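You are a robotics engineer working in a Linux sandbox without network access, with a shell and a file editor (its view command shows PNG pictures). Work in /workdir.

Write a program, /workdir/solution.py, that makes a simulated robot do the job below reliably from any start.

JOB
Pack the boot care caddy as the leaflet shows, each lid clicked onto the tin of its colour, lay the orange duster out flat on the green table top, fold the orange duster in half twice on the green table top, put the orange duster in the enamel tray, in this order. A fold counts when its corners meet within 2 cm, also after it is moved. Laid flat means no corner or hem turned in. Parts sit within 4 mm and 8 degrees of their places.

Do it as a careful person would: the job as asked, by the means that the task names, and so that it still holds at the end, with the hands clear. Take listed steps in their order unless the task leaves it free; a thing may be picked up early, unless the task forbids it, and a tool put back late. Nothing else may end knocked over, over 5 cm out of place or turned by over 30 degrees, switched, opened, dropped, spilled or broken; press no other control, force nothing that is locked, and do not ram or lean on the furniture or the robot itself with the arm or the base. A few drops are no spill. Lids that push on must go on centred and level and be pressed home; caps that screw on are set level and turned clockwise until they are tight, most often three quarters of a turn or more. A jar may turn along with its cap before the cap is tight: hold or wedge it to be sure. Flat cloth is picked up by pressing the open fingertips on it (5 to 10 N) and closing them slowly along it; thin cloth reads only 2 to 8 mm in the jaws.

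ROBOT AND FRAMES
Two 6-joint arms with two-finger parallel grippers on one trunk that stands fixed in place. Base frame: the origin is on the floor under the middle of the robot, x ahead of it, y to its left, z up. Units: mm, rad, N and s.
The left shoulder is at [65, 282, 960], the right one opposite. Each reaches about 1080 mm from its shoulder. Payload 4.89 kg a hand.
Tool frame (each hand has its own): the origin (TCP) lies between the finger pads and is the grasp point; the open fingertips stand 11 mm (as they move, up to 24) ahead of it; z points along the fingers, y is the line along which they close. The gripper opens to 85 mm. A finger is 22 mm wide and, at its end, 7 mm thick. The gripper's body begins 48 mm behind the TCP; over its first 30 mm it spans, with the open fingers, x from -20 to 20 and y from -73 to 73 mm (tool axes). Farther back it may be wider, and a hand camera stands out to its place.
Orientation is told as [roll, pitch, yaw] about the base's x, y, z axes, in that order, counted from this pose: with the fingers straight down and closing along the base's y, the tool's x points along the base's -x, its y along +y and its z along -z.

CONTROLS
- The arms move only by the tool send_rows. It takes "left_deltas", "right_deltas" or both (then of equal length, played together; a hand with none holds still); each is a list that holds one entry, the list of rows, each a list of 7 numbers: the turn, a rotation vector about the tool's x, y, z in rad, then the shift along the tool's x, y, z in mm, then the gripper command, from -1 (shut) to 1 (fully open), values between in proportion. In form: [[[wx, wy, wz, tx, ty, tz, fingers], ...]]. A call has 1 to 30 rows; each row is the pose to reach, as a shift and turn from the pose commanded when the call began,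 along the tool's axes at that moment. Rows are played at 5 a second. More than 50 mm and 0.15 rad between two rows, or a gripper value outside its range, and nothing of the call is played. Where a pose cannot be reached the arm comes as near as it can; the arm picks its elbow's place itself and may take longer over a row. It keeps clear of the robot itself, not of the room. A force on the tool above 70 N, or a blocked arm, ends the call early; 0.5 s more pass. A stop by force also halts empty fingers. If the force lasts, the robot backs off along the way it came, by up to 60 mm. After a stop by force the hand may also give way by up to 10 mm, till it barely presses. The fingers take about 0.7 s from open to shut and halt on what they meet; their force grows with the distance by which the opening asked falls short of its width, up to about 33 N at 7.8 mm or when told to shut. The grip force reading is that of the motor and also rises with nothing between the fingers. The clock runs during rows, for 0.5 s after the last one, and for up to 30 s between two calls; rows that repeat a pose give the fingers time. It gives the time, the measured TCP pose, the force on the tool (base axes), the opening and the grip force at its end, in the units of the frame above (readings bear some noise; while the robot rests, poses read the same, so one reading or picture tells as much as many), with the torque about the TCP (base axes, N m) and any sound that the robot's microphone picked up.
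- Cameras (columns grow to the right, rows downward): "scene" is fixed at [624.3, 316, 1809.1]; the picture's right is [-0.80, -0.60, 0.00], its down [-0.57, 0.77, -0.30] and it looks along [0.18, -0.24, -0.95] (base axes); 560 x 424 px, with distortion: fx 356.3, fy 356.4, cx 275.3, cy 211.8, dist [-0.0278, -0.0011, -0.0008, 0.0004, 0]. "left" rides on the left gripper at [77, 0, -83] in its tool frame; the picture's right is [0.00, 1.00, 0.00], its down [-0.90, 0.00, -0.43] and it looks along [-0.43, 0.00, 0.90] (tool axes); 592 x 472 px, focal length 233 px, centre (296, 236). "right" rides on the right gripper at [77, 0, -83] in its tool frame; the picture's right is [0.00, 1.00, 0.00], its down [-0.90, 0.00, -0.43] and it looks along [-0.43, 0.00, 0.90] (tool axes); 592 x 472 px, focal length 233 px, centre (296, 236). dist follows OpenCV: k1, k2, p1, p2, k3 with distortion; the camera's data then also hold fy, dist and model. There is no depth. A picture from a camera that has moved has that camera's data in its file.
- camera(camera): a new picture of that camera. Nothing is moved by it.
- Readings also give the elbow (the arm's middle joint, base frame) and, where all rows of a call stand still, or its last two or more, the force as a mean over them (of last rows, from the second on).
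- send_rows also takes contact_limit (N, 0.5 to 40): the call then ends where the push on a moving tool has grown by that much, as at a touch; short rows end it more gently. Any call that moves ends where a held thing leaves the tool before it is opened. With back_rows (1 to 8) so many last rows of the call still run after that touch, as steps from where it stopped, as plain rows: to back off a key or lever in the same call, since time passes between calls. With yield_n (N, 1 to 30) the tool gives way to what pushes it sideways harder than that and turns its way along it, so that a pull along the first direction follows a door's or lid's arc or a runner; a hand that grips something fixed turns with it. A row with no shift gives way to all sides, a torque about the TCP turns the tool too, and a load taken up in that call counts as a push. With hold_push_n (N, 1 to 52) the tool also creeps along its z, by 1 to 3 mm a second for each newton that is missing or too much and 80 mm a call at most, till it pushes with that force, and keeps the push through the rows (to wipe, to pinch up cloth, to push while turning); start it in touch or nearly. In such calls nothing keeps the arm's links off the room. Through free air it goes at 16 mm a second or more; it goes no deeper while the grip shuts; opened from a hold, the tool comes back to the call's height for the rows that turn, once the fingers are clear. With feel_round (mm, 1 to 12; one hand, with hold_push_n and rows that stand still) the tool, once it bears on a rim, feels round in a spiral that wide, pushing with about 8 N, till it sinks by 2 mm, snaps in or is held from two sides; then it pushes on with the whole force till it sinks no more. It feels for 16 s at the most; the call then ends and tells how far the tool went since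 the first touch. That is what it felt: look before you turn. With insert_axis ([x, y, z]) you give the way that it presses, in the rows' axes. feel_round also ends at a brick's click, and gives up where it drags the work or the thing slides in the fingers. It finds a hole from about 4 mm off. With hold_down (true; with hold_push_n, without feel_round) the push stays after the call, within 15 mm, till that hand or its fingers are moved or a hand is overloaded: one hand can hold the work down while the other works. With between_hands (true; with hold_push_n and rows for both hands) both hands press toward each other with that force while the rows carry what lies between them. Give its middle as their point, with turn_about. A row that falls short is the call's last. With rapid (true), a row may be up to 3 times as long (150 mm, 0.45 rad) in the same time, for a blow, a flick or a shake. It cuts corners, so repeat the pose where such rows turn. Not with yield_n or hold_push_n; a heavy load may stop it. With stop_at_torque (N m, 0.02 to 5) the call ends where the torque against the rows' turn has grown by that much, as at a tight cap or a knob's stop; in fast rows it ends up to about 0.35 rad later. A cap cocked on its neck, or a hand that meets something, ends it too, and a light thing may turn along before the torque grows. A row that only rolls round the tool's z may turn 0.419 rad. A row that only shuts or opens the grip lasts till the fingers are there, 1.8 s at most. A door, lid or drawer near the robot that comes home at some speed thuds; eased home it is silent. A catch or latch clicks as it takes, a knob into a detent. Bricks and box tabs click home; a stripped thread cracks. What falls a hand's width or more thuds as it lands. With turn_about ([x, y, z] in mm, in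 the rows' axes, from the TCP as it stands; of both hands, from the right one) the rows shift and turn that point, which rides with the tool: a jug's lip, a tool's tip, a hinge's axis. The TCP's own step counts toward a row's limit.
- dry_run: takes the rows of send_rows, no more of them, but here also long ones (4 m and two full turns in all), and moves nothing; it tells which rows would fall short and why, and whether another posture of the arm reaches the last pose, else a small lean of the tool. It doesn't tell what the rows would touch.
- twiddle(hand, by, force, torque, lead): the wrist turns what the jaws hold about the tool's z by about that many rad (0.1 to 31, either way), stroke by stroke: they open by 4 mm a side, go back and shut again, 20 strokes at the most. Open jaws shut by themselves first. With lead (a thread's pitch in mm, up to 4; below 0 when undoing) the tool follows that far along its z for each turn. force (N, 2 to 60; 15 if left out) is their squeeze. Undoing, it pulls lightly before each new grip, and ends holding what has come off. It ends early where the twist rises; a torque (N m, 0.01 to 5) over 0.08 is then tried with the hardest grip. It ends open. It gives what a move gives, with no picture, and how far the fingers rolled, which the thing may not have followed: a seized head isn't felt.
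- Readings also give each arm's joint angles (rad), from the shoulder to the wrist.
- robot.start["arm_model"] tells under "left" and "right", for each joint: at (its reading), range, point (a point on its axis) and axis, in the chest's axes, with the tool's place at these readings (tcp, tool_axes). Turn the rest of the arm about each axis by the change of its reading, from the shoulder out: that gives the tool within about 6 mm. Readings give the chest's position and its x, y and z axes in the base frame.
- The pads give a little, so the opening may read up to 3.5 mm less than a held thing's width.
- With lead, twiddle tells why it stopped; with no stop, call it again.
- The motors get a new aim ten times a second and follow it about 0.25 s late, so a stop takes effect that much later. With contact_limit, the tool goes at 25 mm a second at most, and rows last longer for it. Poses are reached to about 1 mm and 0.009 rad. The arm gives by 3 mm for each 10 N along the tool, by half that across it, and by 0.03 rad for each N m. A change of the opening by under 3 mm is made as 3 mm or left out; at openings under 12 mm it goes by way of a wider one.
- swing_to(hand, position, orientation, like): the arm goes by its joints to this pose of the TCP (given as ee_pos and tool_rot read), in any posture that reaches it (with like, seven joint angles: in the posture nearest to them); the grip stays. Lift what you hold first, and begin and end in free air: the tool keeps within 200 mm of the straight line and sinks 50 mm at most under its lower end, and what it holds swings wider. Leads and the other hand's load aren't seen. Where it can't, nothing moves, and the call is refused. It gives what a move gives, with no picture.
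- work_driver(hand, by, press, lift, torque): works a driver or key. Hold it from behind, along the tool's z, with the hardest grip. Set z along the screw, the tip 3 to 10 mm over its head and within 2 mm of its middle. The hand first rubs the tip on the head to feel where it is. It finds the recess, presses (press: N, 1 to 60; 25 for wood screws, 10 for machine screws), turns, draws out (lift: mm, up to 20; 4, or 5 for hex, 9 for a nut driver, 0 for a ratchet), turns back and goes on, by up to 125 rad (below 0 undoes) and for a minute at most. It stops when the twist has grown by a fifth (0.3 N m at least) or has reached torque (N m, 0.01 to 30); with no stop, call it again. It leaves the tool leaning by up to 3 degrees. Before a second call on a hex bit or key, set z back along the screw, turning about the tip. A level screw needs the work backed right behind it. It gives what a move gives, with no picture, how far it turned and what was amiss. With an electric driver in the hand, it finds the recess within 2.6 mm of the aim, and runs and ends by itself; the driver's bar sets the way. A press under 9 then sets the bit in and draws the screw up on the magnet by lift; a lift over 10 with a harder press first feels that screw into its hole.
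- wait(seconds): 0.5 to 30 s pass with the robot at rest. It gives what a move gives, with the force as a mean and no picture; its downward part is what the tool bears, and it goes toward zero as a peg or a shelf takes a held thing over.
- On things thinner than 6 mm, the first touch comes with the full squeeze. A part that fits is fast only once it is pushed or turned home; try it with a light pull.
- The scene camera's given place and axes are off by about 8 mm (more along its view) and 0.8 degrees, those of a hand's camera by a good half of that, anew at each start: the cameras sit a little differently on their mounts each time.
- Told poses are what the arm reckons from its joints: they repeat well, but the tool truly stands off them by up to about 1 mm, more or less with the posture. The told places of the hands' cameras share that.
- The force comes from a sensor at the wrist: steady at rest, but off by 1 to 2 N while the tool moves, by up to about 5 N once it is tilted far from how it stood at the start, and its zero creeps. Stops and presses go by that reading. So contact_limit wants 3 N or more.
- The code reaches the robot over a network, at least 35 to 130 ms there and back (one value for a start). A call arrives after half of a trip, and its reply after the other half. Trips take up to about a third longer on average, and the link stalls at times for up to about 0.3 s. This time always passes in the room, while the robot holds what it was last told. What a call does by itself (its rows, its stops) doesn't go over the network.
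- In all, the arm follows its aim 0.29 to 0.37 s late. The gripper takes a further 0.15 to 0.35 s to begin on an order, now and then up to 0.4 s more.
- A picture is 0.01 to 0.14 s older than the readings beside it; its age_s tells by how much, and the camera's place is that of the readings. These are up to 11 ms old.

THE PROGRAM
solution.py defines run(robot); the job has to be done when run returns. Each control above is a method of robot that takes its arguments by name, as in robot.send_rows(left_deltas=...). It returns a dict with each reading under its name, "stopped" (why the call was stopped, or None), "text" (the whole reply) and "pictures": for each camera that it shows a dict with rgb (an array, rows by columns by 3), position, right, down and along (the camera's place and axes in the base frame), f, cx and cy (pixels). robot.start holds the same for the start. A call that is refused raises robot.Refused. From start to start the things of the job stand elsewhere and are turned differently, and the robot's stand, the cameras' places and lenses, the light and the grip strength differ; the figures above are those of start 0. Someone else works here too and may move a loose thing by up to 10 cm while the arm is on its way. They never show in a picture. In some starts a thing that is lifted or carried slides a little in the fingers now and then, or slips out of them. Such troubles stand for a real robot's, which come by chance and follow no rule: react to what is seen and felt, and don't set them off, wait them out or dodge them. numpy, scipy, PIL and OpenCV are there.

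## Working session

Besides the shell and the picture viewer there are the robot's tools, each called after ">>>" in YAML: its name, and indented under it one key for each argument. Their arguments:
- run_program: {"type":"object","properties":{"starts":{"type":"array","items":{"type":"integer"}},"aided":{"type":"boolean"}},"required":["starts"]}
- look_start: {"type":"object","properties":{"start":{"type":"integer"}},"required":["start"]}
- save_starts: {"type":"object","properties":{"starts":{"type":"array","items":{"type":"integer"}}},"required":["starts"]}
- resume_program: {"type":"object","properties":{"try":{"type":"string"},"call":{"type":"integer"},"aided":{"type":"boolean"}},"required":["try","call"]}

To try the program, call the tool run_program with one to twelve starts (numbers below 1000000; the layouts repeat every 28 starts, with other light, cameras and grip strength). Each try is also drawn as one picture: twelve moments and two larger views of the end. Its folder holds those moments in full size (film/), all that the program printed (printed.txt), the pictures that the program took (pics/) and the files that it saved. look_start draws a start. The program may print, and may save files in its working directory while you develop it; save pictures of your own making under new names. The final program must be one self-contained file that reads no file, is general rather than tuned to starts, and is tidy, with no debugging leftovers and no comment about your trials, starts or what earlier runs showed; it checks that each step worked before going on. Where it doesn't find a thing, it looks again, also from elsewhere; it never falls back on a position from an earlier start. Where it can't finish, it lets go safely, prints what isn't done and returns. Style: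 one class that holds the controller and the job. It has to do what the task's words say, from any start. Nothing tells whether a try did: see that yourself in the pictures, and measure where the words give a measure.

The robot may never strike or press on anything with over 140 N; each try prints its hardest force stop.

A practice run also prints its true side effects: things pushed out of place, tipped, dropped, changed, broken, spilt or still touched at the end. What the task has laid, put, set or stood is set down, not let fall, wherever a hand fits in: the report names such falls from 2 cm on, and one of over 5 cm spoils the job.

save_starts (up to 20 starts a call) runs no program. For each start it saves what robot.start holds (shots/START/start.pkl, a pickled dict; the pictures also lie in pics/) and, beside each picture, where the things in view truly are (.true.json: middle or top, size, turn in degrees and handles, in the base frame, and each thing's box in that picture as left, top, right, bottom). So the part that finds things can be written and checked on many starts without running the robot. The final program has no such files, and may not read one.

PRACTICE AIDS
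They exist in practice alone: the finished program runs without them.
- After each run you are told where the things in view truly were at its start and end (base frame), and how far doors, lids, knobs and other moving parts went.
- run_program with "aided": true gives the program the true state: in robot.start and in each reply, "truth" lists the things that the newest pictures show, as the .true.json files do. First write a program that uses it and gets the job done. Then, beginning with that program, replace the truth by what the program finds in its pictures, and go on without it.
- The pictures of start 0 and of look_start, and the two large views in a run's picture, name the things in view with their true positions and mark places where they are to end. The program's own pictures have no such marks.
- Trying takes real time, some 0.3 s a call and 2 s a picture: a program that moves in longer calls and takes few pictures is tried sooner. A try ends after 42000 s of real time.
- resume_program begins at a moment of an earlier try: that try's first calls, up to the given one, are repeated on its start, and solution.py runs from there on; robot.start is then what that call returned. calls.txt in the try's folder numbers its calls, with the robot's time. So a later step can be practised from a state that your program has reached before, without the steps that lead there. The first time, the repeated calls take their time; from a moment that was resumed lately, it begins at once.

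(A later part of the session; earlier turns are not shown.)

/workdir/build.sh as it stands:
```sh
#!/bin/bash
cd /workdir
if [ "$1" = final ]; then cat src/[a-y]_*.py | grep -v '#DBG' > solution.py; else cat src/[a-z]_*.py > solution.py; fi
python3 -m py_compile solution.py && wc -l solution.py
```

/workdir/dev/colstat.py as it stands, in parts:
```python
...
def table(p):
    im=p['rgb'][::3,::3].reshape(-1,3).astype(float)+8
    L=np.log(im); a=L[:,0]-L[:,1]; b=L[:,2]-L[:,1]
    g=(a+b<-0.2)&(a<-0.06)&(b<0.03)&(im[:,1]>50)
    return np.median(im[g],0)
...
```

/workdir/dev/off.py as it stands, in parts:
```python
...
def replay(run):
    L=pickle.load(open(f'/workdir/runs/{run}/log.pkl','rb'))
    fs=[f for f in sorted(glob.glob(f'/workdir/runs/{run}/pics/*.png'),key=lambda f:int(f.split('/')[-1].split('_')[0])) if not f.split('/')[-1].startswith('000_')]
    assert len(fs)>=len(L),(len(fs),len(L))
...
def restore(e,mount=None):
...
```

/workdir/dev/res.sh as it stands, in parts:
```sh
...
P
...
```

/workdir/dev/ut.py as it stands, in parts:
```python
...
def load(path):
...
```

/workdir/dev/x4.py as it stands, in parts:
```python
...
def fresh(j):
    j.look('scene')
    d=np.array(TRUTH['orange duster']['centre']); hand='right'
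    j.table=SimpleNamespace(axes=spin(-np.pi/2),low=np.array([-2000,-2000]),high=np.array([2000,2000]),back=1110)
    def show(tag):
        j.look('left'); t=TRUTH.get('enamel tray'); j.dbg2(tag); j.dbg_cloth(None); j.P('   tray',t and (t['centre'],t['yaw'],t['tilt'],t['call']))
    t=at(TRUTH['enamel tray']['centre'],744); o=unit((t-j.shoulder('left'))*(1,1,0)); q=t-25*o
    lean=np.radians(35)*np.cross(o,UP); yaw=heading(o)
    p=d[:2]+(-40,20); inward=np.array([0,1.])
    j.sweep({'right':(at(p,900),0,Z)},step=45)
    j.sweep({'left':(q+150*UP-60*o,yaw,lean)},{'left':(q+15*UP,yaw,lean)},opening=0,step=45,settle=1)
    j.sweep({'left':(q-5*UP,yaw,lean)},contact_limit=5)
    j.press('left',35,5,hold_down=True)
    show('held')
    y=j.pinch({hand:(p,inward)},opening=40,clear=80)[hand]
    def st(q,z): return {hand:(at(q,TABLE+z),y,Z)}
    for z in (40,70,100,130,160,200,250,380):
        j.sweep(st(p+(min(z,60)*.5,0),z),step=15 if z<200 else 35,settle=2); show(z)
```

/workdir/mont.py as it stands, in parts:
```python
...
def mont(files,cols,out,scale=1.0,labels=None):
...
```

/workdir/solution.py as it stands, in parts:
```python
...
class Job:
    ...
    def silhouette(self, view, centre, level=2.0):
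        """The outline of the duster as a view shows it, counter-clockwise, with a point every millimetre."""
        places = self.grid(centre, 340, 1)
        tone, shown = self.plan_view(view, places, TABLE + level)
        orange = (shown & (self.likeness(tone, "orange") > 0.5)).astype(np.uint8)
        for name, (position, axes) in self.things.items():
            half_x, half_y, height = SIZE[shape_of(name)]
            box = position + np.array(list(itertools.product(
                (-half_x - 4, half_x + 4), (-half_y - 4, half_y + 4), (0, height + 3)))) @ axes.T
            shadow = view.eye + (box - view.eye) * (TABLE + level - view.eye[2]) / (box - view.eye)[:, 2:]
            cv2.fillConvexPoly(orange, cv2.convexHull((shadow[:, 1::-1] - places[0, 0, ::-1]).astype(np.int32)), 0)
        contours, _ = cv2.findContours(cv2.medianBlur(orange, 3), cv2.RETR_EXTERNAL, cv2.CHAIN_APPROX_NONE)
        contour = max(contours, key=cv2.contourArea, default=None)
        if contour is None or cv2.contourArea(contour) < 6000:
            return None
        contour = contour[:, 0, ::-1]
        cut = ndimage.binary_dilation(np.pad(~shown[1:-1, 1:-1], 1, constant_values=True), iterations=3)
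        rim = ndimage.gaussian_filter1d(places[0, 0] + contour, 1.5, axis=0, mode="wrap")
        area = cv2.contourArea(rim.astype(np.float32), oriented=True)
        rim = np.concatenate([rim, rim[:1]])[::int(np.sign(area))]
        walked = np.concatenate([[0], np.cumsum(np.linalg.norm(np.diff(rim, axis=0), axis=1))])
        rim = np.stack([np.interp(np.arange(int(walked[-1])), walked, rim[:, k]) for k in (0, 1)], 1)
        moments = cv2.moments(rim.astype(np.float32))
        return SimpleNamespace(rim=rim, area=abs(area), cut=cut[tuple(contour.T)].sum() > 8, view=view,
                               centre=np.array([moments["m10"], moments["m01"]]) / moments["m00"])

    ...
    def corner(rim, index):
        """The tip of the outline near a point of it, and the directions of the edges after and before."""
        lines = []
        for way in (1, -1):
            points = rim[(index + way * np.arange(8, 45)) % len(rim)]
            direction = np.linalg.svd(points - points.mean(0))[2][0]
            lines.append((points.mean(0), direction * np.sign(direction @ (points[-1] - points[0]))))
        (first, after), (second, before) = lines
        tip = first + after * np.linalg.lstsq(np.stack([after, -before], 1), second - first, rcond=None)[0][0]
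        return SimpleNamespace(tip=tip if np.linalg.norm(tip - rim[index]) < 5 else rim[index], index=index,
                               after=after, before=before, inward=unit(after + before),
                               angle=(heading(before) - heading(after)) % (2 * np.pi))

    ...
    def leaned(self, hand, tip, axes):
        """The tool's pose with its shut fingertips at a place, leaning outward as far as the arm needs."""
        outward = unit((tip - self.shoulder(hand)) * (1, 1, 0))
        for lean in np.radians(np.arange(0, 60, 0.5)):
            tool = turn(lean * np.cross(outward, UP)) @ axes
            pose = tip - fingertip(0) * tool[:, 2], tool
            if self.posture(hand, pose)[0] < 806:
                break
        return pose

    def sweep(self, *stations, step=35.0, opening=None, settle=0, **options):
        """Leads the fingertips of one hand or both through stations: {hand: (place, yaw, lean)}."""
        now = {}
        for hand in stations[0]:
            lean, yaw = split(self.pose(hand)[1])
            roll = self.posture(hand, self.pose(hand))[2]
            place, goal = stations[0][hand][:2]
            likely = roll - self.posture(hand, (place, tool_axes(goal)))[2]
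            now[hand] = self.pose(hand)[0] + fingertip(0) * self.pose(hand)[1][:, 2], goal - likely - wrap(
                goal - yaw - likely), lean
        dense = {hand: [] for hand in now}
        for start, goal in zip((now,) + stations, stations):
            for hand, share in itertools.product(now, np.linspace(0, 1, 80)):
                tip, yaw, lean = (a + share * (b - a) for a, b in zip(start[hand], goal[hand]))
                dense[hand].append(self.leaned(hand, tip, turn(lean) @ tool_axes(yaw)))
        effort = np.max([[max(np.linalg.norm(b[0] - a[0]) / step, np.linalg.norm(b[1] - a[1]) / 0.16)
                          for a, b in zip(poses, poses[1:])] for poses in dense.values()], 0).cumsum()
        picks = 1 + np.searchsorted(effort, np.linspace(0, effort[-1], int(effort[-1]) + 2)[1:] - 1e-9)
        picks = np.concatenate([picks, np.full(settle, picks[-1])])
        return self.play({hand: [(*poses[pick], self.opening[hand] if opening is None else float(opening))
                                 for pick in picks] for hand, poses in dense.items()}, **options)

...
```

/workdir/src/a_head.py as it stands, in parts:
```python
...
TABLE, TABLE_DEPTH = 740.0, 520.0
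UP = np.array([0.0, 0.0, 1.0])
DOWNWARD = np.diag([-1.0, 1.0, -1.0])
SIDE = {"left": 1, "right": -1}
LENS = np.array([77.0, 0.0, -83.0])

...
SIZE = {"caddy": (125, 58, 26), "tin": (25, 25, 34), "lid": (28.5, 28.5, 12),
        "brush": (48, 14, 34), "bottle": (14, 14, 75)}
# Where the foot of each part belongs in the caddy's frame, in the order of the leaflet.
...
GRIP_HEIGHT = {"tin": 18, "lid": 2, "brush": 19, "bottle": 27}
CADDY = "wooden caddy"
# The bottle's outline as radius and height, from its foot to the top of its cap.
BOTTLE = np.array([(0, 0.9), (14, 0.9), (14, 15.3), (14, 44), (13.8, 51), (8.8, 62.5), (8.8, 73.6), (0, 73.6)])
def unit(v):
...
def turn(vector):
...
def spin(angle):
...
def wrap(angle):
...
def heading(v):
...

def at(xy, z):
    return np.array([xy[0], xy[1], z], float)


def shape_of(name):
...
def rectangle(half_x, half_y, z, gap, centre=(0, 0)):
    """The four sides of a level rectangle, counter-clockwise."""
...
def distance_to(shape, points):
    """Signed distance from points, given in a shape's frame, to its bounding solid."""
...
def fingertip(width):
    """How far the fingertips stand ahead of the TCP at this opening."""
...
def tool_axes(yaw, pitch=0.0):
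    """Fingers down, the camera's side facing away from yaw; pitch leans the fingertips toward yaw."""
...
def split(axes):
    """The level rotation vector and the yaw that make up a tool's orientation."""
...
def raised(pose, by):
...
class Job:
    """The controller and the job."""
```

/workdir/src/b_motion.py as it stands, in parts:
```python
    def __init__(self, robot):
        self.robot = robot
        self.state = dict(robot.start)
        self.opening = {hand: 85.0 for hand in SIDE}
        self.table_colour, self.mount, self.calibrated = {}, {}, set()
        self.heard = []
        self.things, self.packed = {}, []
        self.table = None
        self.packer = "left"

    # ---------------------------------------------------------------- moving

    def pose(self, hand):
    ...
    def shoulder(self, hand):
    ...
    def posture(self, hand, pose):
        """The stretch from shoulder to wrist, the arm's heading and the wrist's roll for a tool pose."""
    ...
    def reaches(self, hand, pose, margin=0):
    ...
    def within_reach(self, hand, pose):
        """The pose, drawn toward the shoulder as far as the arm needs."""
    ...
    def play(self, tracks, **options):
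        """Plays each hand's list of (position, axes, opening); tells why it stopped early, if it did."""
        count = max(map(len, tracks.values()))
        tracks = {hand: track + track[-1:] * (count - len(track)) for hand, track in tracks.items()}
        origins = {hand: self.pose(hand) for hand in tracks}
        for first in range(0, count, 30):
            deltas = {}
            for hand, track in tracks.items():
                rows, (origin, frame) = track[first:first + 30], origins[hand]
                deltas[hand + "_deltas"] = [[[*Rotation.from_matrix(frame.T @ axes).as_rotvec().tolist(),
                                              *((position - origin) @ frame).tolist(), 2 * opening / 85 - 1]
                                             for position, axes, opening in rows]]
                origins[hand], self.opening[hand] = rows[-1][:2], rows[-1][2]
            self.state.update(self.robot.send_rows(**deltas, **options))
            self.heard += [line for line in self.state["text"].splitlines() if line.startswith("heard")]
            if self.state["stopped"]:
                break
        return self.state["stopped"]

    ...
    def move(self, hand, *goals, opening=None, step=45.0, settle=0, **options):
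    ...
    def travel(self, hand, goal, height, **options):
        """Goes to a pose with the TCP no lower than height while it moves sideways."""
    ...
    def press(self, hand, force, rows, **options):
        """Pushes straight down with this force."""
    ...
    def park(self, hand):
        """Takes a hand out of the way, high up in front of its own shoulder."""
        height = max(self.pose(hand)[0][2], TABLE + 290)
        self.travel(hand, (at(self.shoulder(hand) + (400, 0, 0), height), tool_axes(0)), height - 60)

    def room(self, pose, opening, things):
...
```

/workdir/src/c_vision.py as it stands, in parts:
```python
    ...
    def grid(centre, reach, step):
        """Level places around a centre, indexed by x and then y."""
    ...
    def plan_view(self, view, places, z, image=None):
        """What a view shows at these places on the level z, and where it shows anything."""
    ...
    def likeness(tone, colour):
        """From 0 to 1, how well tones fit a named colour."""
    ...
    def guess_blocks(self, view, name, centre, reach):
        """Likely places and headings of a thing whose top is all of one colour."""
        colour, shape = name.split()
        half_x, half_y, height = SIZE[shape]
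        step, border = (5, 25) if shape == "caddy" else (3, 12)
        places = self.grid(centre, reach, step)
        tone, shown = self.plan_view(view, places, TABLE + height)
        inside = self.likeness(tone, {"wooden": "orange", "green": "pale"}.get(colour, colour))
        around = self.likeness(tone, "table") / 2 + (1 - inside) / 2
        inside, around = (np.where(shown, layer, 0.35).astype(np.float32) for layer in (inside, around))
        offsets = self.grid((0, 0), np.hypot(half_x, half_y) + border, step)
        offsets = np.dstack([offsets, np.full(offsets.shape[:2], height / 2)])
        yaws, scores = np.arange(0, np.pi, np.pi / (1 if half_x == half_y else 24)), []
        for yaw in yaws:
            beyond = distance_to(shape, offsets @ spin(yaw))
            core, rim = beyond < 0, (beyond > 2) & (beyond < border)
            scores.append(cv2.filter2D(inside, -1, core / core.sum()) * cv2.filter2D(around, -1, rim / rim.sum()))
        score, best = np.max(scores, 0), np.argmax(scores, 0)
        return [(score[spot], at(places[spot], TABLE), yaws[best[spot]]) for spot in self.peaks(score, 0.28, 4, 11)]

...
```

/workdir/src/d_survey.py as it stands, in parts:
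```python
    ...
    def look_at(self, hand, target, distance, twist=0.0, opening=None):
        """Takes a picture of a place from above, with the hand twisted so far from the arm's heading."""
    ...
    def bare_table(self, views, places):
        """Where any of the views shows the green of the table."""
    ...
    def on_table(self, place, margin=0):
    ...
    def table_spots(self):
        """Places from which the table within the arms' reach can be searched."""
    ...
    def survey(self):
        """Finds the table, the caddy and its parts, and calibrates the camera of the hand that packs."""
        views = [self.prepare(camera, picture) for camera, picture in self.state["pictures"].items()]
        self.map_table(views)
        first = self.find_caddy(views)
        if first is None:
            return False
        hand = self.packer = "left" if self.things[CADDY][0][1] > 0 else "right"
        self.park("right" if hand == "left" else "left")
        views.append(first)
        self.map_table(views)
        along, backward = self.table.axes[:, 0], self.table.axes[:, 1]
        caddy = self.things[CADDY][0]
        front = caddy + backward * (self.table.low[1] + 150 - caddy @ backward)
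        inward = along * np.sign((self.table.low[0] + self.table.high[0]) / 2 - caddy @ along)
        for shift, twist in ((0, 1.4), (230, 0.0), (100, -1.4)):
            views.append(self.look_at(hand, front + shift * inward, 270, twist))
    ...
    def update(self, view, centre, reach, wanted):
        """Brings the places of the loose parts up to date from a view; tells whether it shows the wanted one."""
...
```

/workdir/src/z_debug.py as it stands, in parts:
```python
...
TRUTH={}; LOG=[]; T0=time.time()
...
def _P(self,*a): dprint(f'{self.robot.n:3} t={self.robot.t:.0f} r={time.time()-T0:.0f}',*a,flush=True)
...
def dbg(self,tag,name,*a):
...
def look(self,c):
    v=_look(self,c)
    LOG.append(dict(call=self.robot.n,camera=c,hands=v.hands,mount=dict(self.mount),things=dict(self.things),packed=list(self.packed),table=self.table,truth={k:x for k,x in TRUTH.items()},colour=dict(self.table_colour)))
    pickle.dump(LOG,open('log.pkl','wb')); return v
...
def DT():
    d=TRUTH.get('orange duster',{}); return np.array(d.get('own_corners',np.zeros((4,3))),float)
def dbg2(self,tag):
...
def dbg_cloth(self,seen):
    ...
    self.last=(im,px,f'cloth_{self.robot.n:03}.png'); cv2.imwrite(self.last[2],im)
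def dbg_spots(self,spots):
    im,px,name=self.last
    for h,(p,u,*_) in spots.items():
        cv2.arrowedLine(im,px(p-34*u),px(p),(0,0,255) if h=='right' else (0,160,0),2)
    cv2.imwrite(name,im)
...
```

View /workdir/v/a.png

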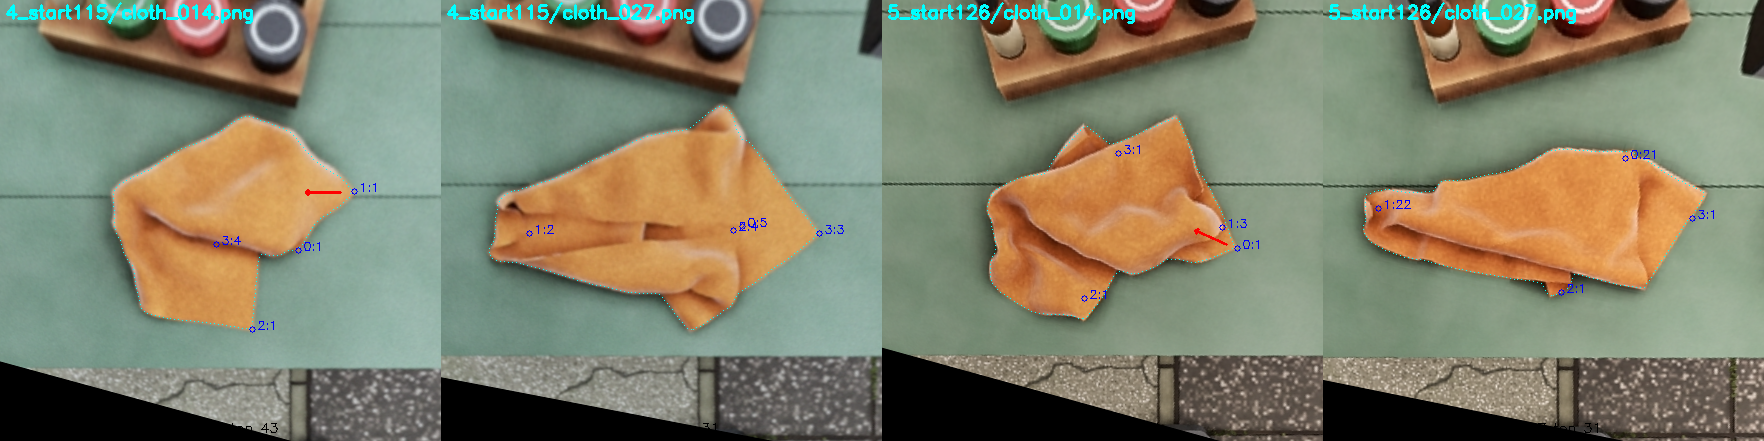

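```bash
cd /workdir && python3 -c "
import json,glob
for f in ['shots/0/pics/000_scene.true.json','shots/16/pics/000_scene.true.json','shots/0/pics/000_right.true.json']:
  for t in json.load(open(f))['things']:
    if 'table' in t['name']: print(t)
import pickle
print(pickle.load(open('runs/008_start115/log.pkl','rb'))[-1]['truth'].get('green table top'))
"
python3 - <<'E'
s=open('/workdir/src/a_head.py').read()
s=s.replace('''"brush": (48, 14, 34), "bottle": (14, 14, 75)}''','''"brush": (48, 14, 34), "bottle": (14, 14, 75), "tray": (100, 95, 25)}''')
s=s.replace('''CADDY = "wooden caddy"
''','''CADDY, TRAY = "wooden caddy", "white tray"
# The duster's side, and how far from a corner's tip the inner finger stands to pinch it.
SHEET, BITE = 255.0, 40.0
''')
s=s.replace('''def at(xy, z):''','''def toward(angle):
    return np.array([np.cos(angle), np.sin(angle)])


def patch(xs, ys):
    """Points that cover a level rectangle."""
    return np.array(list(itertools.product(np.linspace(*xs, 7), np.linspace(*ys, 7))))


def at(xy, z):''')
s=s.replace('''SIDE = {"left": 1, "right": -1}
''','''SIDE, OTHER = {"left": 1, "right": -1}, {"left": "right", "right": "left"}
''')
s=s.replace('''        self.packer = "left"
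''','''        self.packer = "left"
        self.views, self.pinched = [], {}
        self.ground = self.bench = self.duster = None
''')
open('/workdir/src/a_head.py','w').write(s)
s=open('/workdir/src/c_vision.py').read()
s=s.replace('''(5, 25) if shape == "caddy" else (3, 12)''','''(5, 25) if half_x > 50 else (3, 12)''')
open('/workdir/src/c_vision.py','w').write(s)
s=open('/workdir/src/b_motion.py').read()
s=s.replace('''        origins = {hand: self.pose(hand) for hand in tracks}
''','''        origins = {hand: self.pose(hand) for hand in SIDE}
        gaps = [self.gap({**origins, **{hand: track[row][:2] for hand, track in tracks.items()}}) for row in range(count)]
        if min(gaps) < min(12, self.gap(origins) - 3):
            raise RuntimeError("the arms would meet")
''')
open('/workdir/src/b_motion.py','w').write(s)
s=open('/workdir/src/d_survey.py').read()
s=s.replace('''self.park("right" if hand == "left" else "left")''','''self.park(OTHER[hand])''')
open('/workdir/src/d_survey.py','w').write(s)
E
cat > src/f_cloth.py <<'E'

    # ---------------------------------------------------------------- seeing the duster and the tray

    def orange(self, view, places, level):
        """Where a view shows the duster's colour, the caddy apart, and where it shows anything."""
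        tone, shown = self.plan_view(view, places, TABLE + level)
        orange = (shown & (self.likeness(tone, "orange") > 0.5)).astype(np.uint8)
        step = places[1, 0, 0] - places[0, 0, 0]
        margin = 4 if view.camera in self.calibrated else 14
        for name, (position, axes) in self.things.items():
            half_x, half_y, height = np.add(SIZE[shape_of(name)], margin)
            box = position + np.array(list(itertools.product((-half_x, half_x), (-half_y, half_y), (0, height)))) @ axes.T
            shadow = view.eye + (box - view.eye) * (TABLE + level - view.eye[2]) / (box - view.eye)[:, 2:]
            if name != TRAY:
                hull = cv2.convexHull(((shadow[:, 1::-1] - places[0, 0, ::-1]) / step).astype(np.int32))
                cv2.fillConvexPoly(orange, hull, 0)
        return cv2.medianBlur(orange, 3), shown

    def silhouette(self, view, centre, level=2.0):
        """The outline of the duster as a view shows it, counter-clockwise, with a point every millimetre."""
        places = self.grid(centre, 340, 1)
        orange, shown = self.orange(view, places, level)
        local = (places @ self.table.axes[:2, :2])
        orange *= np.all((local > self.table.low - 25) & (local < self.table.high), -1)
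        contours, _ = cv2.findContours(orange, cv2.RETR_EXTERNAL, cv2.CHAIN_APPROX_NONE)
        contour = max(contours, key=cv2.contourArea, default=None)
        if contour is None or cv2.contourArea(contour) < 10000:
            return None
        contour = contour[:, 0, ::-1]
        cut = ndimage.binary_dilation(np.pad(~shown[1:-1, 1:-1], 1, constant_values=True), iterations=3)
        rim = ndimage.gaussian_filter1d(places[0, 0] + contour, 1.5, axis=0, mode="wrap")
        area = cv2.contourArea(rim.astype(np.float32), oriented=True)
        rim = np.concatenate([rim, rim[:1]])[::int(np.sign(area))]
        walked = np.concatenate([[0], np.cumsum(np.linalg.norm(np.diff(rim, axis=0), axis=1))])
        rim = np.stack([np.interp(np.arange(int(walked[-1])), walked, rim[:, k]) for k in (0, 1)], 1)
        moments = cv2.moments(rim.astype(np.float32))
        return SimpleNamespace(rim=rim, area=abs(area), cut=cut[tuple(contour.T)].sum() > 8, view=view,
                               centre=np.array([moments["m10"], moments["m01"]]) / moments["m00"])

    def spot_duster(self, views):
        """Where the views show the largest patch of the duster's colour on the table."""
        places = self.grid((700, 0), 900, 5)
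        local = places @ self.table.axes[:2, :2]
        inside = np.all((local > self.table.low) & (local < self.table.high - 20), -1)
        patches = []
        for view in views:
            labels, count = ndimage.label(self.orange(view, places, 15)[0] * inside)
            patches += [places[labels == label + 1] for label in range(count)]
        largest = max(patches, key=len, default=[])
        return largest.mean(0) if len(largest) > 250 else None

    def see_duster(self):
        """Looks at the duster from above until all of it is in the picture, searching the table if need be."""
        spots = self.table_spots()[::3]
        for attempt in range(8):
            if self.duster is None:
                spot = spots[attempt % len(spots)]
                hand = "left" if spot[1] > -100 else "right"
                self.park(OTHER[hand])
                self.duster = self.spot_duster([self.look_at(hand, spot, 420, opening=85), self.look("scene")])
                continue
            target = at(self.duster, TABLE)
            hand = self.packer if np.linalg.norm(target - self.shoulder(self.packer)) < 1020 else OTHER[self.packer]
            self.park(OTHER[hand])
            seen = self.silhouette(self.look_at(hand, target, 340 + 25 * min(attempt, 3), opening=85), target)
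            self.dbg_cloth(seen)  #DBG
            self.duster = seen and seen.centre
            if seen and (not seen.cut or attempt > 2):
                return seen
        raise RuntimeError("the duster is not to be seen")

    def see_tray(self, views):
        """Finds the tray, going to look at the likeliest places of it in the views."""
        guesses = [guess for view in views for guess in self.guess_blocks(view, TRAY, (700, 0), 700)
                   if self.on_table(guess[1], -60)]
        places = [self.things.pop(TRAY)[0]] if TRAY in self.things else []
        places += [guess[1] for guess in sorted(guesses, key=lambda guess: -guess[0])[:3]]
        for place in places + self.table_spots()[::2]:
            for _ in range(2):
                hand = "left" if place[1] > 0 else "right"
                self.park(OTHER[hand])
                view = self.look_at(hand, place, 340, opening=85)
                guesses = [guess for guess in self.guess_blocks(view, TRAY, place, 330) if self.on_table(guess[1], -60)]
                if not guesses:
                    break
                score, place, yaw = guesses[0]
                self.dbg_tray(guesses[0])  #DBG
                if score > 0.6:
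                    self.things[TRAY] = place, spin(yaw)
                    return view
        raise RuntimeError("the tray is not to be seen")

    @staticmethod
    def corner(rim, index):
        """The tip of the outline near a point of it, and the directions of the edges after and before."""
        lines = []
        for way in (1, -1):
            points = rim[(index + way * np.arange(8, 45)) % len(rim)]
            direction = np.linalg.svd(points - points.mean(0))[2][0]
            lines.append((points.mean(0), direction * np.sign(direction @ (points[-1] - points[0]))))
        (first, after), (second, before) = lines
        tip = first + after * np.linalg.lstsq(np.stack([after, -before], 1), second - first, rcond=None)[0][0]
        blunt = np.linalg.norm(rim - tip, axis=1).min()
        return SimpleNamespace(tip=tip if blunt < 6 else rim[index], index=index, blunt=blunt,
                               after=after, before=before, inward=unit(after + before),
                               angle=(heading(before) - heading(after)) % (2 * np.pi))

    def corners(self, rim):
        """The outline's corners, in their order."""
        ahead, behind = np.roll(rim, -18, 0) - rim, rim - np.roll(rim, 18, 0)
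        bend = wrap(heading(ahead.T) - heading(behind.T))
        sharpest = (bend == ndimage.maximum_filter1d(bend, 45, mode="wrap")) & (bend > 0.6)
        return [self.corner(rim, index) for index in np.flatnonzero(sharpest)]

    # ---------------------------------------------------------------- choosing where to work

    def map_ground(self, views):
        """Maps how far each place is from the end of the bare table, and from things that stand on it."""
        places = self.grid((700, 0), 900, 4)
        bare = ndimage.binary_closing(self.bare_table(views, places), iterations=3)
        for name in (CADDY, TRAY):
            position, axes = self.things[name]
            bare &= distance_to(shape_of(name), (np.dstack([places, 0 * bare + TABLE + 9]) - position) @ axes) > 0
        local = places @ self.table.axes[:2, :2]
        self.table.low[1] = np.percentile(local[bare][:, 1], 0.4)
        clear = bare | (local[..., 1] < self.table.low[1] + 12) & (local[..., 1] > self.table.low[1] - 200)
        self.ground = places, *(4 * (ndimage.distance_transform_edt(free) - ndimage.distance_transform_edt(~free))
                                for free in (bare, clear))

    def site(self, lying, passing, hands, facing):
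        """The best origin and heading for a lay, whose points must lie on the bare table or pass clear of things
        or be reached by a hand. It should head so far round from straight away from the robot."""
        places, bare, clear = self.ground
        origins = places[(bare > 30) & (np.linalg.norm(places, axis=-1) < 1050)][::2]
        best = None
        for yaw in heading(self.table.axes[:, 0]) + np.radians(np.arange(0, 360, 5)):
            askew = abs(wrap(yaw - facing - heading(origins.T)))
            near, askew = origins[askew < 0.8], askew[askew < 0.8]
            if not len(near):
                continue

            def spread(points):
                return near[:, None] + np.array(points) @ spin(yaw)[:2, :2].T

            cost = 25 * askew ** 2
            for layer, points, enough in ((bare, lying, 40), (clear, passing, 20)):
                spots = np.moveaxis(spread(points) - places[0, 0], -1, 0) / 4
                room = ndimage.map_coordinates(layer, spots, order=1, mode="nearest").min(1)
                cost += 0.5 * np.maximum(enough - room, 0) + 3 * np.maximum(10 - room, 0)
            for hand, points in hands.items():
                far = np.linalg.norm(spread(points) - self.shoulder(hand)[:2], axis=-1)
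                cost += (np.maximum(abs(far - 620) - 180, 0) ** 2).sum(1) / 1200
            if best is None or cost.min() < best[0]:
                best = cost.min(), near[cost.argmin()], yaw
        self.P('site', best[0], best[1], np.degrees(wrap(best[2])))  #DBG
        return best[1:]

    def prepare_bench(self):
        """Finds the tray and the duster, and the place on the table where the duster is to be laid out."""
        self.park(self.packer)
        views = [self.look("scene")]
        views.append(self.see_tray(views))
        self.duster = self.spot_duster(views)
        self.park(OTHER[self.packer])
        back = self.table.axes[:, 1]
        middle = 0.6 * self.things[CADDY][0] + 0.4 * self.things[TRAY][0]
        middle += back * (self.table.low[1] + 190 - middle @ back)
        self.map_ground([self.look_at(self.packer, middle, 420, twist, opening=85) for twist in (-0.9, 0.9)])
        half = SHEET / 2
        self.bench = self.site(patch((-half, half), (-half, half)), patch((-half - 100, -half), (-half, half)),
                               {hand: [(-100, 100 * side), (110, 100 * side)] for hand, side in SIDE.items()}, 0.0)

    # ---------------------------------------------------------------- handling cloth

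    def tip(self, hand):
        """Where a hand's fingertips are when they are shut."""
        position, axes = self.pose(hand)
        return position + fingertip(0) * axes[:, 2]

    def leaned(self, hand, tip, axes):
        """The tool's pose with its shut fingertips at a place, leaning outward as far as the arm needs."""
        outward = np.cross(unit((tip - self.shoulder(hand)) * (1, 1, 0)), UP)
        lean, change = 0.0, 1.2
        for _ in range(10):
            tool = turn(lean * outward) @ axes
            pose = tip - fingertip(0) * tool[:, 2], tool
            short = self.posture(hand, pose)[0] > 806
            if not short and lean == 0:
                break
            change /= 2
            lean += change if short else -change
        return pose

    def sweep(self, *stations, step=35.0, opening=None, settle=0, **options):
        """Leads the fingertips of one hand or both through stations: {hand: (place, yaw, lean)}."""
        now = {}
        for hand in stations[0]:
            lean, yaw = split(self.pose(hand)[1])
            place, goal = stations[0][hand][:2]
            likely = self.posture(hand, self.pose(hand))[2] - self.posture(hand, (place, tool_axes(goal)))[2]
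            now[hand] = self.tip(hand), goal - likely - wrap(goal - yaw - likely), lean
        dense = {hand: [] for hand in now}
        for start, goal in zip((now,) + stations, stations):
            for hand, share in itertools.product(now, np.linspace(0, 1, 80)):
                tip, yaw, lean = (a + share * (b - a) for a, b in zip(start[hand], goal[hand]))
                dense[hand].append(self.leaned(hand, tip, turn(lean) @ tool_axes(yaw)))
        effort = np.max([[max(np.linalg.norm(b[0] - a[0]) / step, np.linalg.norm(b[1] - a[1]) / 0.16)
                          for a, b in zip(poses, poses[1:])] for poses in dense.values()], 0).cumsum()
        picks = 1 + np.searchsorted(effort, np.linspace(0, effort[-1], int(effort[-1]) + 2)[1:] - 1e-9)
        picks = np.concatenate([picks, np.full(settle, picks[-1])])
        return self.play({hand: [(*poses[pick], self.opening[hand] if opening is None else float(opening))
                                 for pick in picks] for hand, poses in dense.items()}, **options)

    def stances(self, hand, place, inward, swing):
        """The ways in which a hand can stand to pinch along a direction and turn by swing afterwards."""
        ways = []
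        for flip, pitch in itertools.product((-1, 1), np.radians(np.arange(-40, 41, 5))):
            yaw = heading(inward) + flip * np.pi / 2
            axes = tool_axes(yaw, pitch)
            pose = place - fingertip(0) * axes[:, 2], axes
            rolls = [self.posture(hand, (pose[0], tool_axes(yaw + share * swing)))[2] for share in (0, 0.5, 1)]
            room = self.room(raised(pose, 11 * abs(np.sin(pitch))), 40, self.things)
            if self.reaches(hand, pose, 6) and max(np.abs(rolls)) < 2.6 and np.ptp(rolls) < abs(swing) + 0.1 and room > 0:
                cost = 40 * abs(pitch) + max(np.abs(rolls)) + 2 * max(8 - room, 0)
                ways.append(SimpleNamespace(cost=cost, pose=pose, yaw=yaw, flip=flip, pitch=pitch))
        return sorted(ways, key=lambda way: way.cost)[:14]

    def pinch(self, spots, opening=34.0, force=7.0, clear=22.0):
        """Pinches cloth with one hand or both. A spot is the place of the inner finger, which stays where it is,
        the direction in which the outer finger comes toward it, and how far the hand is to turn afterwards."""
        middles = {hand: at(place - opening / 2 * inward, TABLE) for hand, (place, inward, _) in spots.items()}
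        best = None
        for ways in itertools.product(*(self.stances(hand, middles[hand], *spots[hand][1:]) for hand in spots)):
            gap = self.gap({**{hand: self.pose(hand) for hand in SIDE}, **{h: w.pose for h, w in zip(spots, ways)}})
            cost = sum(way.cost for way in ways) + 0.3 * max(45 - gap, 0)
            if gap > 20 and (best is None or cost < best[0]):
                best = cost, dict(zip(spots, ways))
        self.dbg_spots(spots, best)  #DBG
        if best is None:
            raise RuntimeError("the hands cannot get at the duster")

        def above(height):
            return {hand: (middles[hand] + (height + 11 * abs(np.sin(way.pitch))) * UP, way.yaw, split(way.pose[1])[0])
                    for hand, way in best[1].items()}

        for hand in sorted(spots, key=lambda hand: np.linalg.norm(self.tip(hand) - middles[hand])):
            self.sweep({hand: above(135)[hand]}, step=45, opening=opening)
        self.sweep(above(clear), settle=1)
        self.sweep(above(7), contact_limit=6)
        self.play({hand: [(*self.pose(hand), opening)] * 4 for hand in spots}, hold_push_n=force)
        self.dbg2('pressed')  #DBG
        widths = [*np.arange(opening, 2.5, -4.0)[1:], 0, 0, 0]
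        self.play({hand: [(self.pose(hand)[0] + at(inward, 0) * (opening - width) / 2, self.pose(hand)[1], width)
                          for width in widths] for hand, (_, inward, _) in spots.items()}, hold_push_n=force)
        self.dbg2('pinched')  #DBG
        self.pinched.update({hand: way.flip for hand, way in best[1].items()})
        self.check_grip()

    def check_grip(self):
        if any(self.width(hand) < 0.8 for hand in self.pinched):
            raise RuntimeError("the duster is not in the fingers")

    def inward(self, hand):
        """The heading from a pinching hand's outer finger to its inner one."""
        return split(self.pose(hand)[1])[1] - self.pinched[hand] * np.pi / 2

    def let_go(self, hands, opening=34.0):
        """Opens the fingers, the inner one staying where it is, and rises."""
        self.play({hand: [(self.pose(hand)[0] - at(toward(self.inward(hand)), 0) * width / 2, self.pose(hand)[1], width)
                          for width in (opening / 2, opening, opening, opening)] for hand in hands})
        for hand in hands:
            del self.pinched[hand]
        self.play({hand: [(*self.within_reach(hand, raised(self.pose(hand), rise)), opening)
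                          for rise in (10, 25, 50, 85, 125)] for hand in hands})

    def carry(self, *stations, **options):
        """Leads the pinching hands through stations: {hand: (place, heading of the pinch)}."""
        yaws, full = {hand: split(self.pose(hand)[1])[1] for hand in stations[0]}, []
        for station in stations:
            for hand, (_, inward) in station.items():
                yaws[hand] += wrap(inward + self.pinched[hand] * np.pi / 2 - yaws[hand])
            full.append({hand: (place, yaws[hand], np.zeros(3)) for hand, (place, _) in station.items()})
        stopped = self.sweep(*full, **options)
        self.check_grip()
        if stopped and "contact_limit" not in options:
            raise RuntimeError(stopped)
        return stopped

    def lay(self, end, direction, length, inwards, taut=0.0):
        """Lifts the pinched duster, which hangs by up to length, and drags it out on the table in a direction,
        until the middle between the hands is at the end. The pinches head so far round from the direction."""
        hands = list(self.pinched)
        span = (self.tip("left") - self.tip("right"))[:2] if len(hands) == 2 else np.zeros(2)
        middle, half = np.mean([self.tip(hand)[:2] for hand in hands], 0), np.linalg.norm(span) / 2
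        swing = (direction + np.pi / 2 - heading(span) + np.pi / 2) % np.pi - np.pi / 2
        before = {hand: self.inward(hand) for hand in hands}

        def station(place, height, share=1.0):
            return {hand: (at(place + SIDE[hand] * half * toward(heading(span) + share * swing), TABLE + height),
                           before[hand] + share * wrap(direction + inwards[hand] - before[hand])) for hand in hands}

        ahead = toward(direction)
        start, height = end - ahead * (1.25 * length + 15), length + 15
        self.carry(station(middle, 100, 0), step=20)
        self.carry(station(middle, height + 25, 0),
                   *[station(middle + share * (start - middle), height + 25, share) for share in (0.25, 0.5, 0.75, 1)],
                   settle=2)
        if taut:
            half += taut / 2
            self.carry(station(start, height + 25), contact_limit=4)
            self.dbg2('taut')  #DBG
            half = np.linalg.norm((self.tip("left") - self.tip("right"))[:2]) / 2 - 2
        self.dbg_hang()  #DBG
        self.carry(station(start, height), station(start + 80 * ahead, height - 50), station(end - 20 * ahead, 22),
                   station(end, 12), step=25, settle=1)
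        self.dbg2('laid')  #DBG
        self.duster = end - ahead * length / 2

    # ---------------------------------------------------------------- laying the duster flat

    def hold_tray(self, hand):
        """Presses on the tray's floor, so that cloth which has caught on its rim does not take it along."""
        outward = unit((self.things[TRAY][0] - self.shoulder(hand)) * (1, 1, 0))
        place = self.things[TRAY][0] - 25 * outward
        stance = heading(outward), 0.6 * np.cross(outward, UP)
        self.sweep({hand: (place + 150 * UP - 60 * outward, *stance)}, {hand: (place + 25 * UP, *stance)},
                   opening=0, step=45, settle=1)
        self.sweep({hand: (place - 3 * UP, *stance)}, contact_limit=5)
        self.press(hand, 35, 5, hold_down=True)

    def lift_heap(self, seen, attempt):
        """Pinches the heaped duster off its middle and draws it up clear of the table; gives the hand."""
        hand = min(SIDE, key=lambda hand: np.linalg.norm(seen.centre - self.shoulder(hand)[:2]))
        near = heading(self.shoulder(hand)[:2] - seen.centre)
        tray, axes = self.things[TRAY]
        for angle in near - 0.5 + 2.4 * (attempt + np.arange(8)):
            depth = next(depth for depth in range(0, 400, 3) if cv2.pointPolygonTest(
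                seen.rim.astype(np.float32), tuple(seen.centre + depth * toward(angle)), True) < 35)
            place = seen.centre + depth * toward(angle)
            inward = toward(heading(place - self.shoulder(hand)[:2]) + np.pi / 2)
            if self.stances(hand, at(place, TABLE), inward, 0):
                break
        caught = (distance_to("tray", (np.c_[seen.rim, 0 * seen.rim[:, 0] + TABLE + 9] - tray) @ axes).min() < 15
                  and np.linalg.norm(tray - self.shoulder(OTHER[hand])) < 1110)
        if caught:
            self.sweep({hand: (at(place, TABLE + 160), heading(inward) - np.pi / 2, np.zeros(3))}, step=45)
            self.hold_tray(OTHER[hand])
        self.pinch({hand: (place + 20 * inward, inward, 0)}, opening=40, clear=45)
        self.carry({hand: (at(place, TABLE + 170), self.inward(hand))}, step=18)
        self.carry({hand: (at(place, TABLE + 380), self.inward(hand))})
        if caught:
            self.move(OTHER[hand], raised(self.pose(OTHER[hand]), 60))
        self.park(OTHER[hand])
        return hand

    def pinch_trailing(self, hand, direction, reach, swing):
        """With the other hand still holding, finds the corner that trailed after a lay and pinches it."""
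        holder = self.tip(OTHER[hand])[:2]
        expected = holder + reach
        seen = self.silhouette(self.look_at(hand, at(expected, TABLE), 300, opening=85), expected)
        self.dbg_cloth(seen)  #DBG
        if seen is None:
            raise RuntimeError("the duster is not to be seen")
        corner = self.corner(seen.rim, np.argmin(seen.rim @ toward(direction)))
        self.pinch({hand: (corner.tip + BITE * corner.inward, corner.inward, swing)})

    def open_out(self, seen, attempt):
        """Gets two neighbouring corners of the heaped duster into the hands. Dragged from any point, it trails
        a corner; dragged from that corner and that point, it trails the next corner."""
        first = self.lift_heap(seen, attempt)
        second, side = OTHER[first], SIDE[first]
        end, direction = self.site(patch((-300, -150), (-60, 60)), patch((-400, 30), (-100, 100)),
                                   {first: [(0, 0), (-400, 0)], second: [(-250, 0)]}, side * 1.3)
        self.lay(end, direction, 310, {first: self.inward(first) - direction})
        self.pinch_trailing(second, direction, -240 * toward(direction), 0.0)
        line = heading(self.tip("left") - self.tip("right")) - np.pi / 2
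        centre, facing = self.bench
        direction = facing - 0.4 * side
        self.lay(centre + 70 * toward(direction), direction, 225, {hand: self.inward(hand) - line for hand in SIDE})
        self.let_go([first])
        self.pinch_trailing(first, direction, 200 * toward(direction + np.pi - 0.5 * side), -0.5 * side)

    def lay_hem(self, forward):
        """Lays the duster out from two neighbouring corners: on the bench, or back from it and short of it."""
        centre, facing = self.bench
        hang = SHEET - BITE / np.sqrt(2)
        end = centre + toward(facing) * (hang - SHEET / 2 if forward else SHEET / 2 - hang - 70)
        way = 1 if forward else -1
        self.lay(end, facing + np.pi * (not forward), hang,
                 {hand: np.pi + way * side * np.pi / 4 for hand, side in SIDE.items()}, taut=50)
        self.let_go(list(SIDE))

    def find_hem(self, seen):
        """The best pair of corners that look like the ends of a hem and lie side by side for the hands."""
        best = None
        for a, b in itertools.permutations(self.corners(seen.rim), 2):
            edge = seen.rim[np.arange(a.index, a.index + (b.index - a.index) % len(seen.rim)) % len(seen.rim)]
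            along, length = unit(b.tip - a.tip), np.linalg.norm(b.tip - a.tip)
            bow = abs((edge - a.tip) @ (-along[1], along[0])).max()
            forward = along @ toward(self.bench[1] + np.pi / 2)
            flaw = (abs(length - SHEET) + bow + a.blunt + b.blunt + 20 * (abs(a.angle - np.pi / 2) + abs(b.angle - np.pi / 2)))
            cost = flaw + 8 * (forward < 0)
            self.P('hem', a.tip, b.tip, round(length), round(bow), round(flaw)) if flaw < 150 else 0  #DBG
            if abs(forward) > 0.6 and flaw < 90 and (best is None or cost < best.cost):
                best = SimpleNamespace(cost=cost, forward=forward > 0, left=b if forward > 0 else a,
                                       right=a if forward > 0 else b)
        return best

    def relay(self, hem):
        swing = wrap(self.bench[1] + np.pi / 2 - heading(hem.left.tip - hem.right.tip))
        self.pinch({hand: (corner.tip + BITE * corner.inward, corner.inward, swing)
                    for hand, corner in (("left", hem.left), ("right", hem.right))})
        self.lay_hem(hem.forward)
E
python3 - <<'E'
s=open('/workdir/src/z_debug.py').read()
s=s.replace('''def dbg_spots(self,spots):
    im,px,name=self.last
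''','''def dbg_tray(self,g):
    t=TRUTH.get('enamel tray',{}); _P(self,'TRAY',f'{g[0]:.2f}',g[1],np.degrees(g[2]),t.get('centre'),t.get('yaw'))
def dbg_hang(self):
    if HANG: self.look('scene'); self.dbg2('hang'); self.dbg_cloth(None)
HANG=True
Job.dbg_tray=dbg_tray; Job.dbg_hang=dbg_hang
def dbg_spots(self,spots,best):
    _P(self,'stance',best and {h:(round(np.degrees(wrap(w.yaw))),round(np.degrees(w.pitch))) for h,w in best[1].items()},best and round(best[0]))
    im,px,name=self.last
''')
s=s.replace("colour=dict(self.table_colour)))","colour=dict(self.table_colour),extra=dict(bench=self.bench,duster=self.duster,pinched=dict(self.pinched))))")
open('/workdir/src/z_debug.py','w').write(s)
s=open('/workdir/src/b_motion.py').read()
s=s.replace('''        height = max(self.pose(hand)[0][2], TABLE + 290)
        self.travel(hand, (at(self.shoulder(hand) + (400, 0, 0), height), tool_axes(0)), height - 60)
''','''        place = at(self.shoulder(hand) + (400, 0, 0), TABLE + 290)
        if np.linalg.norm(self.pose(hand)[0] - place) > 20:
            self.travel(hand, (place, tool_axes(0)), TABLE + 160)
''')
open('/workdir/src/b_motion.py','w').write(s)
E
cat > dev/t11.py <<'E'
from off import *
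Job.P=lambda s,*a:print('   ',*a)
for r in sorted(glob.glob('/workdir/runs/008_*')):
    L=list(replay(r.split('/')[-1]).values()); T=L[-1]['truth']; t=T['enamel tray']
    V=[restore(e)[1] for e in L[-4:]]; j=restore(L[-1])[0]
    out=[]
    for v in V[2:]:
        g=[g for g in j.guess_blocks(v,TRAY,(700,0),700) if j.on_table(g[1],-60)]
        out.append([(round(x[0],2),(x[1]-t['centre'])[:2]) for x in g])
    print(r[-3:],out,j.spot_duster(V[2:3])-T['orange duster']['centre'][:2])
    j.things[TRAY]=at(t['centre'],740),spin(np.radians(t['yaw']))
    low=j.table.low[1]; j.map_ground(V[:2]); half=SHEET/2; t0=time.time()
    j.site(patch((-half, half), (-half, half)), patch((-half - 100, -half), (-half, half)),{hand: [(-100, 100 * side), (110, 100 * side)] for hand, side in SIDE.items()}, 0.0)
    j.site(patch((-300, -150), (-60, 60)), patch((-400, 30), (-100, 100)),{'right': [(0, 0), (-400, 0)], 'left': [(-250, 0)]}, -1.3)
    print('    front',low,j.table.low[1],j.table.axes[:2,1],time.time()-t0)
E
cd dev && python3 t11.py
```

```text
{'name': 'green table top', 'top': [850.0, -210.0, 740.0], 'size': [1420.0, 520.0], 'yaw': -90.0}
{'name': 'green table top', 'top': [960.0, 350.0, 740.0], 'size': [1420.0, 520.0], 'yaw': 0.0}
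{'name': 'green table top', 'top': [850.0, -210.0, 740.0], 'size': [1420.0, 520.0], 'yaw': -90.0}
{'name': 'green table top', 'top': [850.0, -260.0, 740.0], 'size': [1420.0, 520.0], 'yaw': -90.0, 'call': 155}
113 [[(np.float32(0.82), array([13., -3.]))], [(np.float32(0.49), array([-2.,  2.]))]] [-2.32 -1.72]
    site 11.368529223648398 [744  32] -2.5444437451708134e-14
    site 5.856455545471911 [ 740 -180] -80.00000000000003
    front 589.9999999999999 592.0 [ 1. -0.] 0.9333102703094482
114 [[(np.float32(0.84), array([ 15., -11.]))], [(np.float32(0.48), array([-5., -6.]))]] [  0.79 -10.99]
    site 11.05650630600702 [748  60] -2.5444437451708134e-14
    site 13.475580831039887 [808 -76] -65.00000000000003
    front 575.0000000000001 592.0 [ 1. -0.] 0.8542070388793945
115 [[(np.float32(0.92), array([3., 9.]))], [(np.float32(0.45), array([ 3., -1.]))]] [-15.04   8.68]
    site 29.421974733872425 [724  32] -2.5444437451708134e-14
    site 21.482887508316754 [788 -64] -70.00000000000003
    front 590.0000000000001 592.0 [ 1. -0.] 0.8190443515777588
116 [[(np.float32(0.8), array([  2., -10.]))], [(np.float32(0.47), array([ 2., -5.]))]] [-5.85 -5.23]
    site 23.058651472449046 [ 728 -132] -2.5444437451708134e-14
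    site 3.361761376773452 [ 740 -216] -80.00000000000003
    front 589.9999999999999 592.0 [ 1. -0.] 0.8776531219482422
119 [[(np.float32(0.78), array([  4., -24.]))], [(np.float32(0.53), array([-1.,  1.]))]] [ -9.89 -25.44]
    site 24.504608616845154 [744  -4] 9.53038024902343
    site 3.3237571432487427 [ 740 -220] -80.46961975097656
    front 587.2772779574289 591.5743639091261 [ 1.   -0.01] 0.8434820175170898
121 [[(np.float32(0.85), array([ 13., -17.]))], [(np.float32(0.48), array([-2., -2.]))]] [  1.81 -16.79]
    site 8.407597639117066 [756  48] -2.5444437451708134e-14
    site 8.24326370828265 [ 740 -156] -80.00000000000003
    front 585.0000000000001 592.0 [ 1. -0.] 0.9392096996307373
122 [[(np.float32(0.76), array([-9., 13.]))], [(np.float32(0.51), array([-4., -7.]))]] [-24.45  16.77]
    site 12.660085810952065 [744  56] -0.5025863647461034
    site 2.4111085582737424 [ 712 -240] -85.50258636474611
    front 578.7438249559626 591.9036829319421 [ 1.   -0.01] 0.9563271999359131
123 [[(np.float32(0.76), array([ 6., -8.]))], [(np.float32(0.51), array([1., 7.]))]] [ -4.64 -16.8 ]
    site 28.97406778216972 [740 -68] -5.0000000000000195
    site 9.939448880805614 [ 808 -104] -65.00000000000003
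    front 585.0000000000002 592.0 [ 1. -0.] 0.8395001888275146
124 [[(np.float32(0.81), array([ -1., -14.]))], [(np.float32(0.46), array([4., 1.]))]] [-17.25 -13.09]
    site 20.926809510518105 [732  12] -2.5444437451708134e-14
    site 11.163791401843842 [808 -96] -65.00000000000003
    front 590.0000000000001 592.0 [ 1. -0.] 0.8460183143615723
125 [[(np.float32(0.82), array([-7.,  2.]))], [(np.float32(0.5), array([-2.,  2.]))]] [-25.96   5.54]
    site 13.749744463417116 [740  48] -2.5444437451708134e-14
    site 16.945911297203992 [828 -48] -60.000000000000036
    front 585.0000000000001 592.0 [ 1. -0.] 0.9341812133789062
126 [[(np.float32(0.93), array([ -5., -14.]))], [(np.float32(0.53), array([ 0., -4.]))]] [-20.79 -10.74]
    site 22.863880158525397 [728  40] -2.5444437451708134e-14
    site 24.847392077784242 [808 -28] -65.00000000000003
    front 589.9999999999999 592.0000000000001 [ 1. -0.] 0.8118648529052734
133 [[(np.float32(0.86), array([-3., -1.]))], [(np.float32(0.51), array([  2., -11.]))]] [-20.26  -3.56]
    site 13.259120661928833 [740  44] -2.5444437451708134e-14
    site 7.826897064111709 [ 720 -176] -85.00000000000003
    front 585.0 592.0 [ 1. -0.] 0.9565515518188477
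```

```bash
cd /workdir && cat > dev/x6.py <<'E'
def experiment(j):
    j.prepare_bench()
    j.open_out(j.see_duster(),0)
    j.lay_hem(False)
    for k in range(1):
        hem=j.find_hem(j.see_duster())
        if not hem: return
        j.relay(hem)
    j.find_hem(j.see_duster())
E
dev/res.sh dev/x6.py 008_start115 008_start126 008_start124; cat > dev/show.sh <<'E'
#!/bin/bash
# show.sh RUNPREFIX : log and montage of the plan views
cd /workdir
for r in runs/$1*; do echo $r; tail -8 $r/printed.txt | grep -v '^$' | cut -c1-200; grep -v -e 'force on the tool changed' $r/dbg.txt | grep -v -E "${2:-zzzz}" | cut -c1-190; done
python3 mont.py v/a.png 4 ${3:-0.9} runs/$1*/cloth_*.png
E
chmod +x dev/show.sh
```

```text
(no output)
```

>>> resume_program:
  try: "008_start126"
  call: 174
  aided: true

```text
start 126: the program ran to its end; ended at 275 s after 1 calls; force stops 0; side effects: none; picture: runs/016_start126/film.png
truly, at the start (base frame, mm): boot care caddy middle [928.0, 141.0, 753.0], turned 104.0 degrees; black polish tin middle [721.0, 298.0, 757.0], turned 11.0 degrees; red polish tin middle [651.0, 220.0, 757.0], turned -103.0 degrees; green polish tin middle [751.0, 393.0, 757.0], turned -97.0 degrees; black shoe brush middle [749.0, 178.0, 757.0], turned -101.0 degrees; yellow shoe brush middle [862.0, 367.0, 757.0], turned -79.0 degrees; leather oil bottle middle [796.0, 82.0, 777.0], turned 53.0 degrees; black tin lid middle [649.0, 427.0, 746.0], turned -14.0 degrees; red tin lid middle [637.0, 298.0, 746.0], turned -176.0 degrees; green tin lid middle [675.0, 57.0, 746.0], turned -166.0 degrees; orange duster middle [956.0, -359.0, 762.0], its own corners [[1018.0, -285.0, 744.0], [1033.0, -343.0, 749.0], [842.0, -368.0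, 741.0], [925.0, -268.0, 747.0]], 26% lying open; green table top top [850.0, -260.0, 740.0], turned -90.0 degrees; tray top [745.0, -221.0, 744.0], turned -105.0 degrees; enamel tray middle [745.0, -221.0, 752.0], turned -105.0 degrees
truly, at the end (base frame, mm): boot care caddy middle [934.0, 139.0, 753.0], turned 105.0 degrees; green polish tin middle [902.0, 176.0, 769.0], turned -114.0 degrees; black shoe brush middle [984.0, 86.0, 769.0], turned 105.0 degrees; yellow shoe brush middle [953.0, 208.0, 769.0], turned -75.0 degrees; leather oil bottle middle [887.0, 233.0, 789.0], turned 13.0 degrees; black tin lid middle [935.0, 45.0, 783.0], turned -41.0 degrees; red tin lid middle [919.0, 109.0, 783.0], turned 157.0 degrees; green tin lid middle [902.0, 176.0, 783.0], turned -164.0 degrees; orange duster middle [956.0, -359.0, 762.0], its own corners [[1018.0, -285.0, 744.0], [1033.0, -343.0, 749.0], [842.0, -368.0, 741.0], [925.0, -268.0, 747.0]], 26% lying open; green table top top [850.0, -260.0, 740.0], turned -90.0 degrees; tray top [745.0, -221.0, 744.0], turned -105.0 degrees; enamel tray middle [745.0, -221.0, 752.0], turned -105.0 degrees
Traceback (most recent call last):
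  File "solution.py", line 1516, in run
    experiment(j)
    ~~~~~~~~~~^^^
  File "solution.py", line 1522, in experiment
    j.prepare_bench()
    ~~~~~~~~~~~~~~~^^
  File "solution.py", line 1157, in prepare_bench
    views = [self.look("scene")]
             ~~~~~~~~~^^^^^^^^^
  File "solution.py", line 1475, in look
    LOG.append(dict(call=self.robot.n,camera=c,hands=v.hands,mount=dict(self.mount),things=dict(self.things),packed=list(self.packed),table=self.table,truth={k:x for k,x in TRUTH.items()},colour=dict(self.table_colour),extra=dict(bench=self.bench,duster=self.duster,pinched=dict(self.pinched))))
                                                                                                                                                                                                                                            ^^^^^^^^^^
AttributeError: 'Job' object has no attribute 'bench'. Did you mean: 'pinch'?
```

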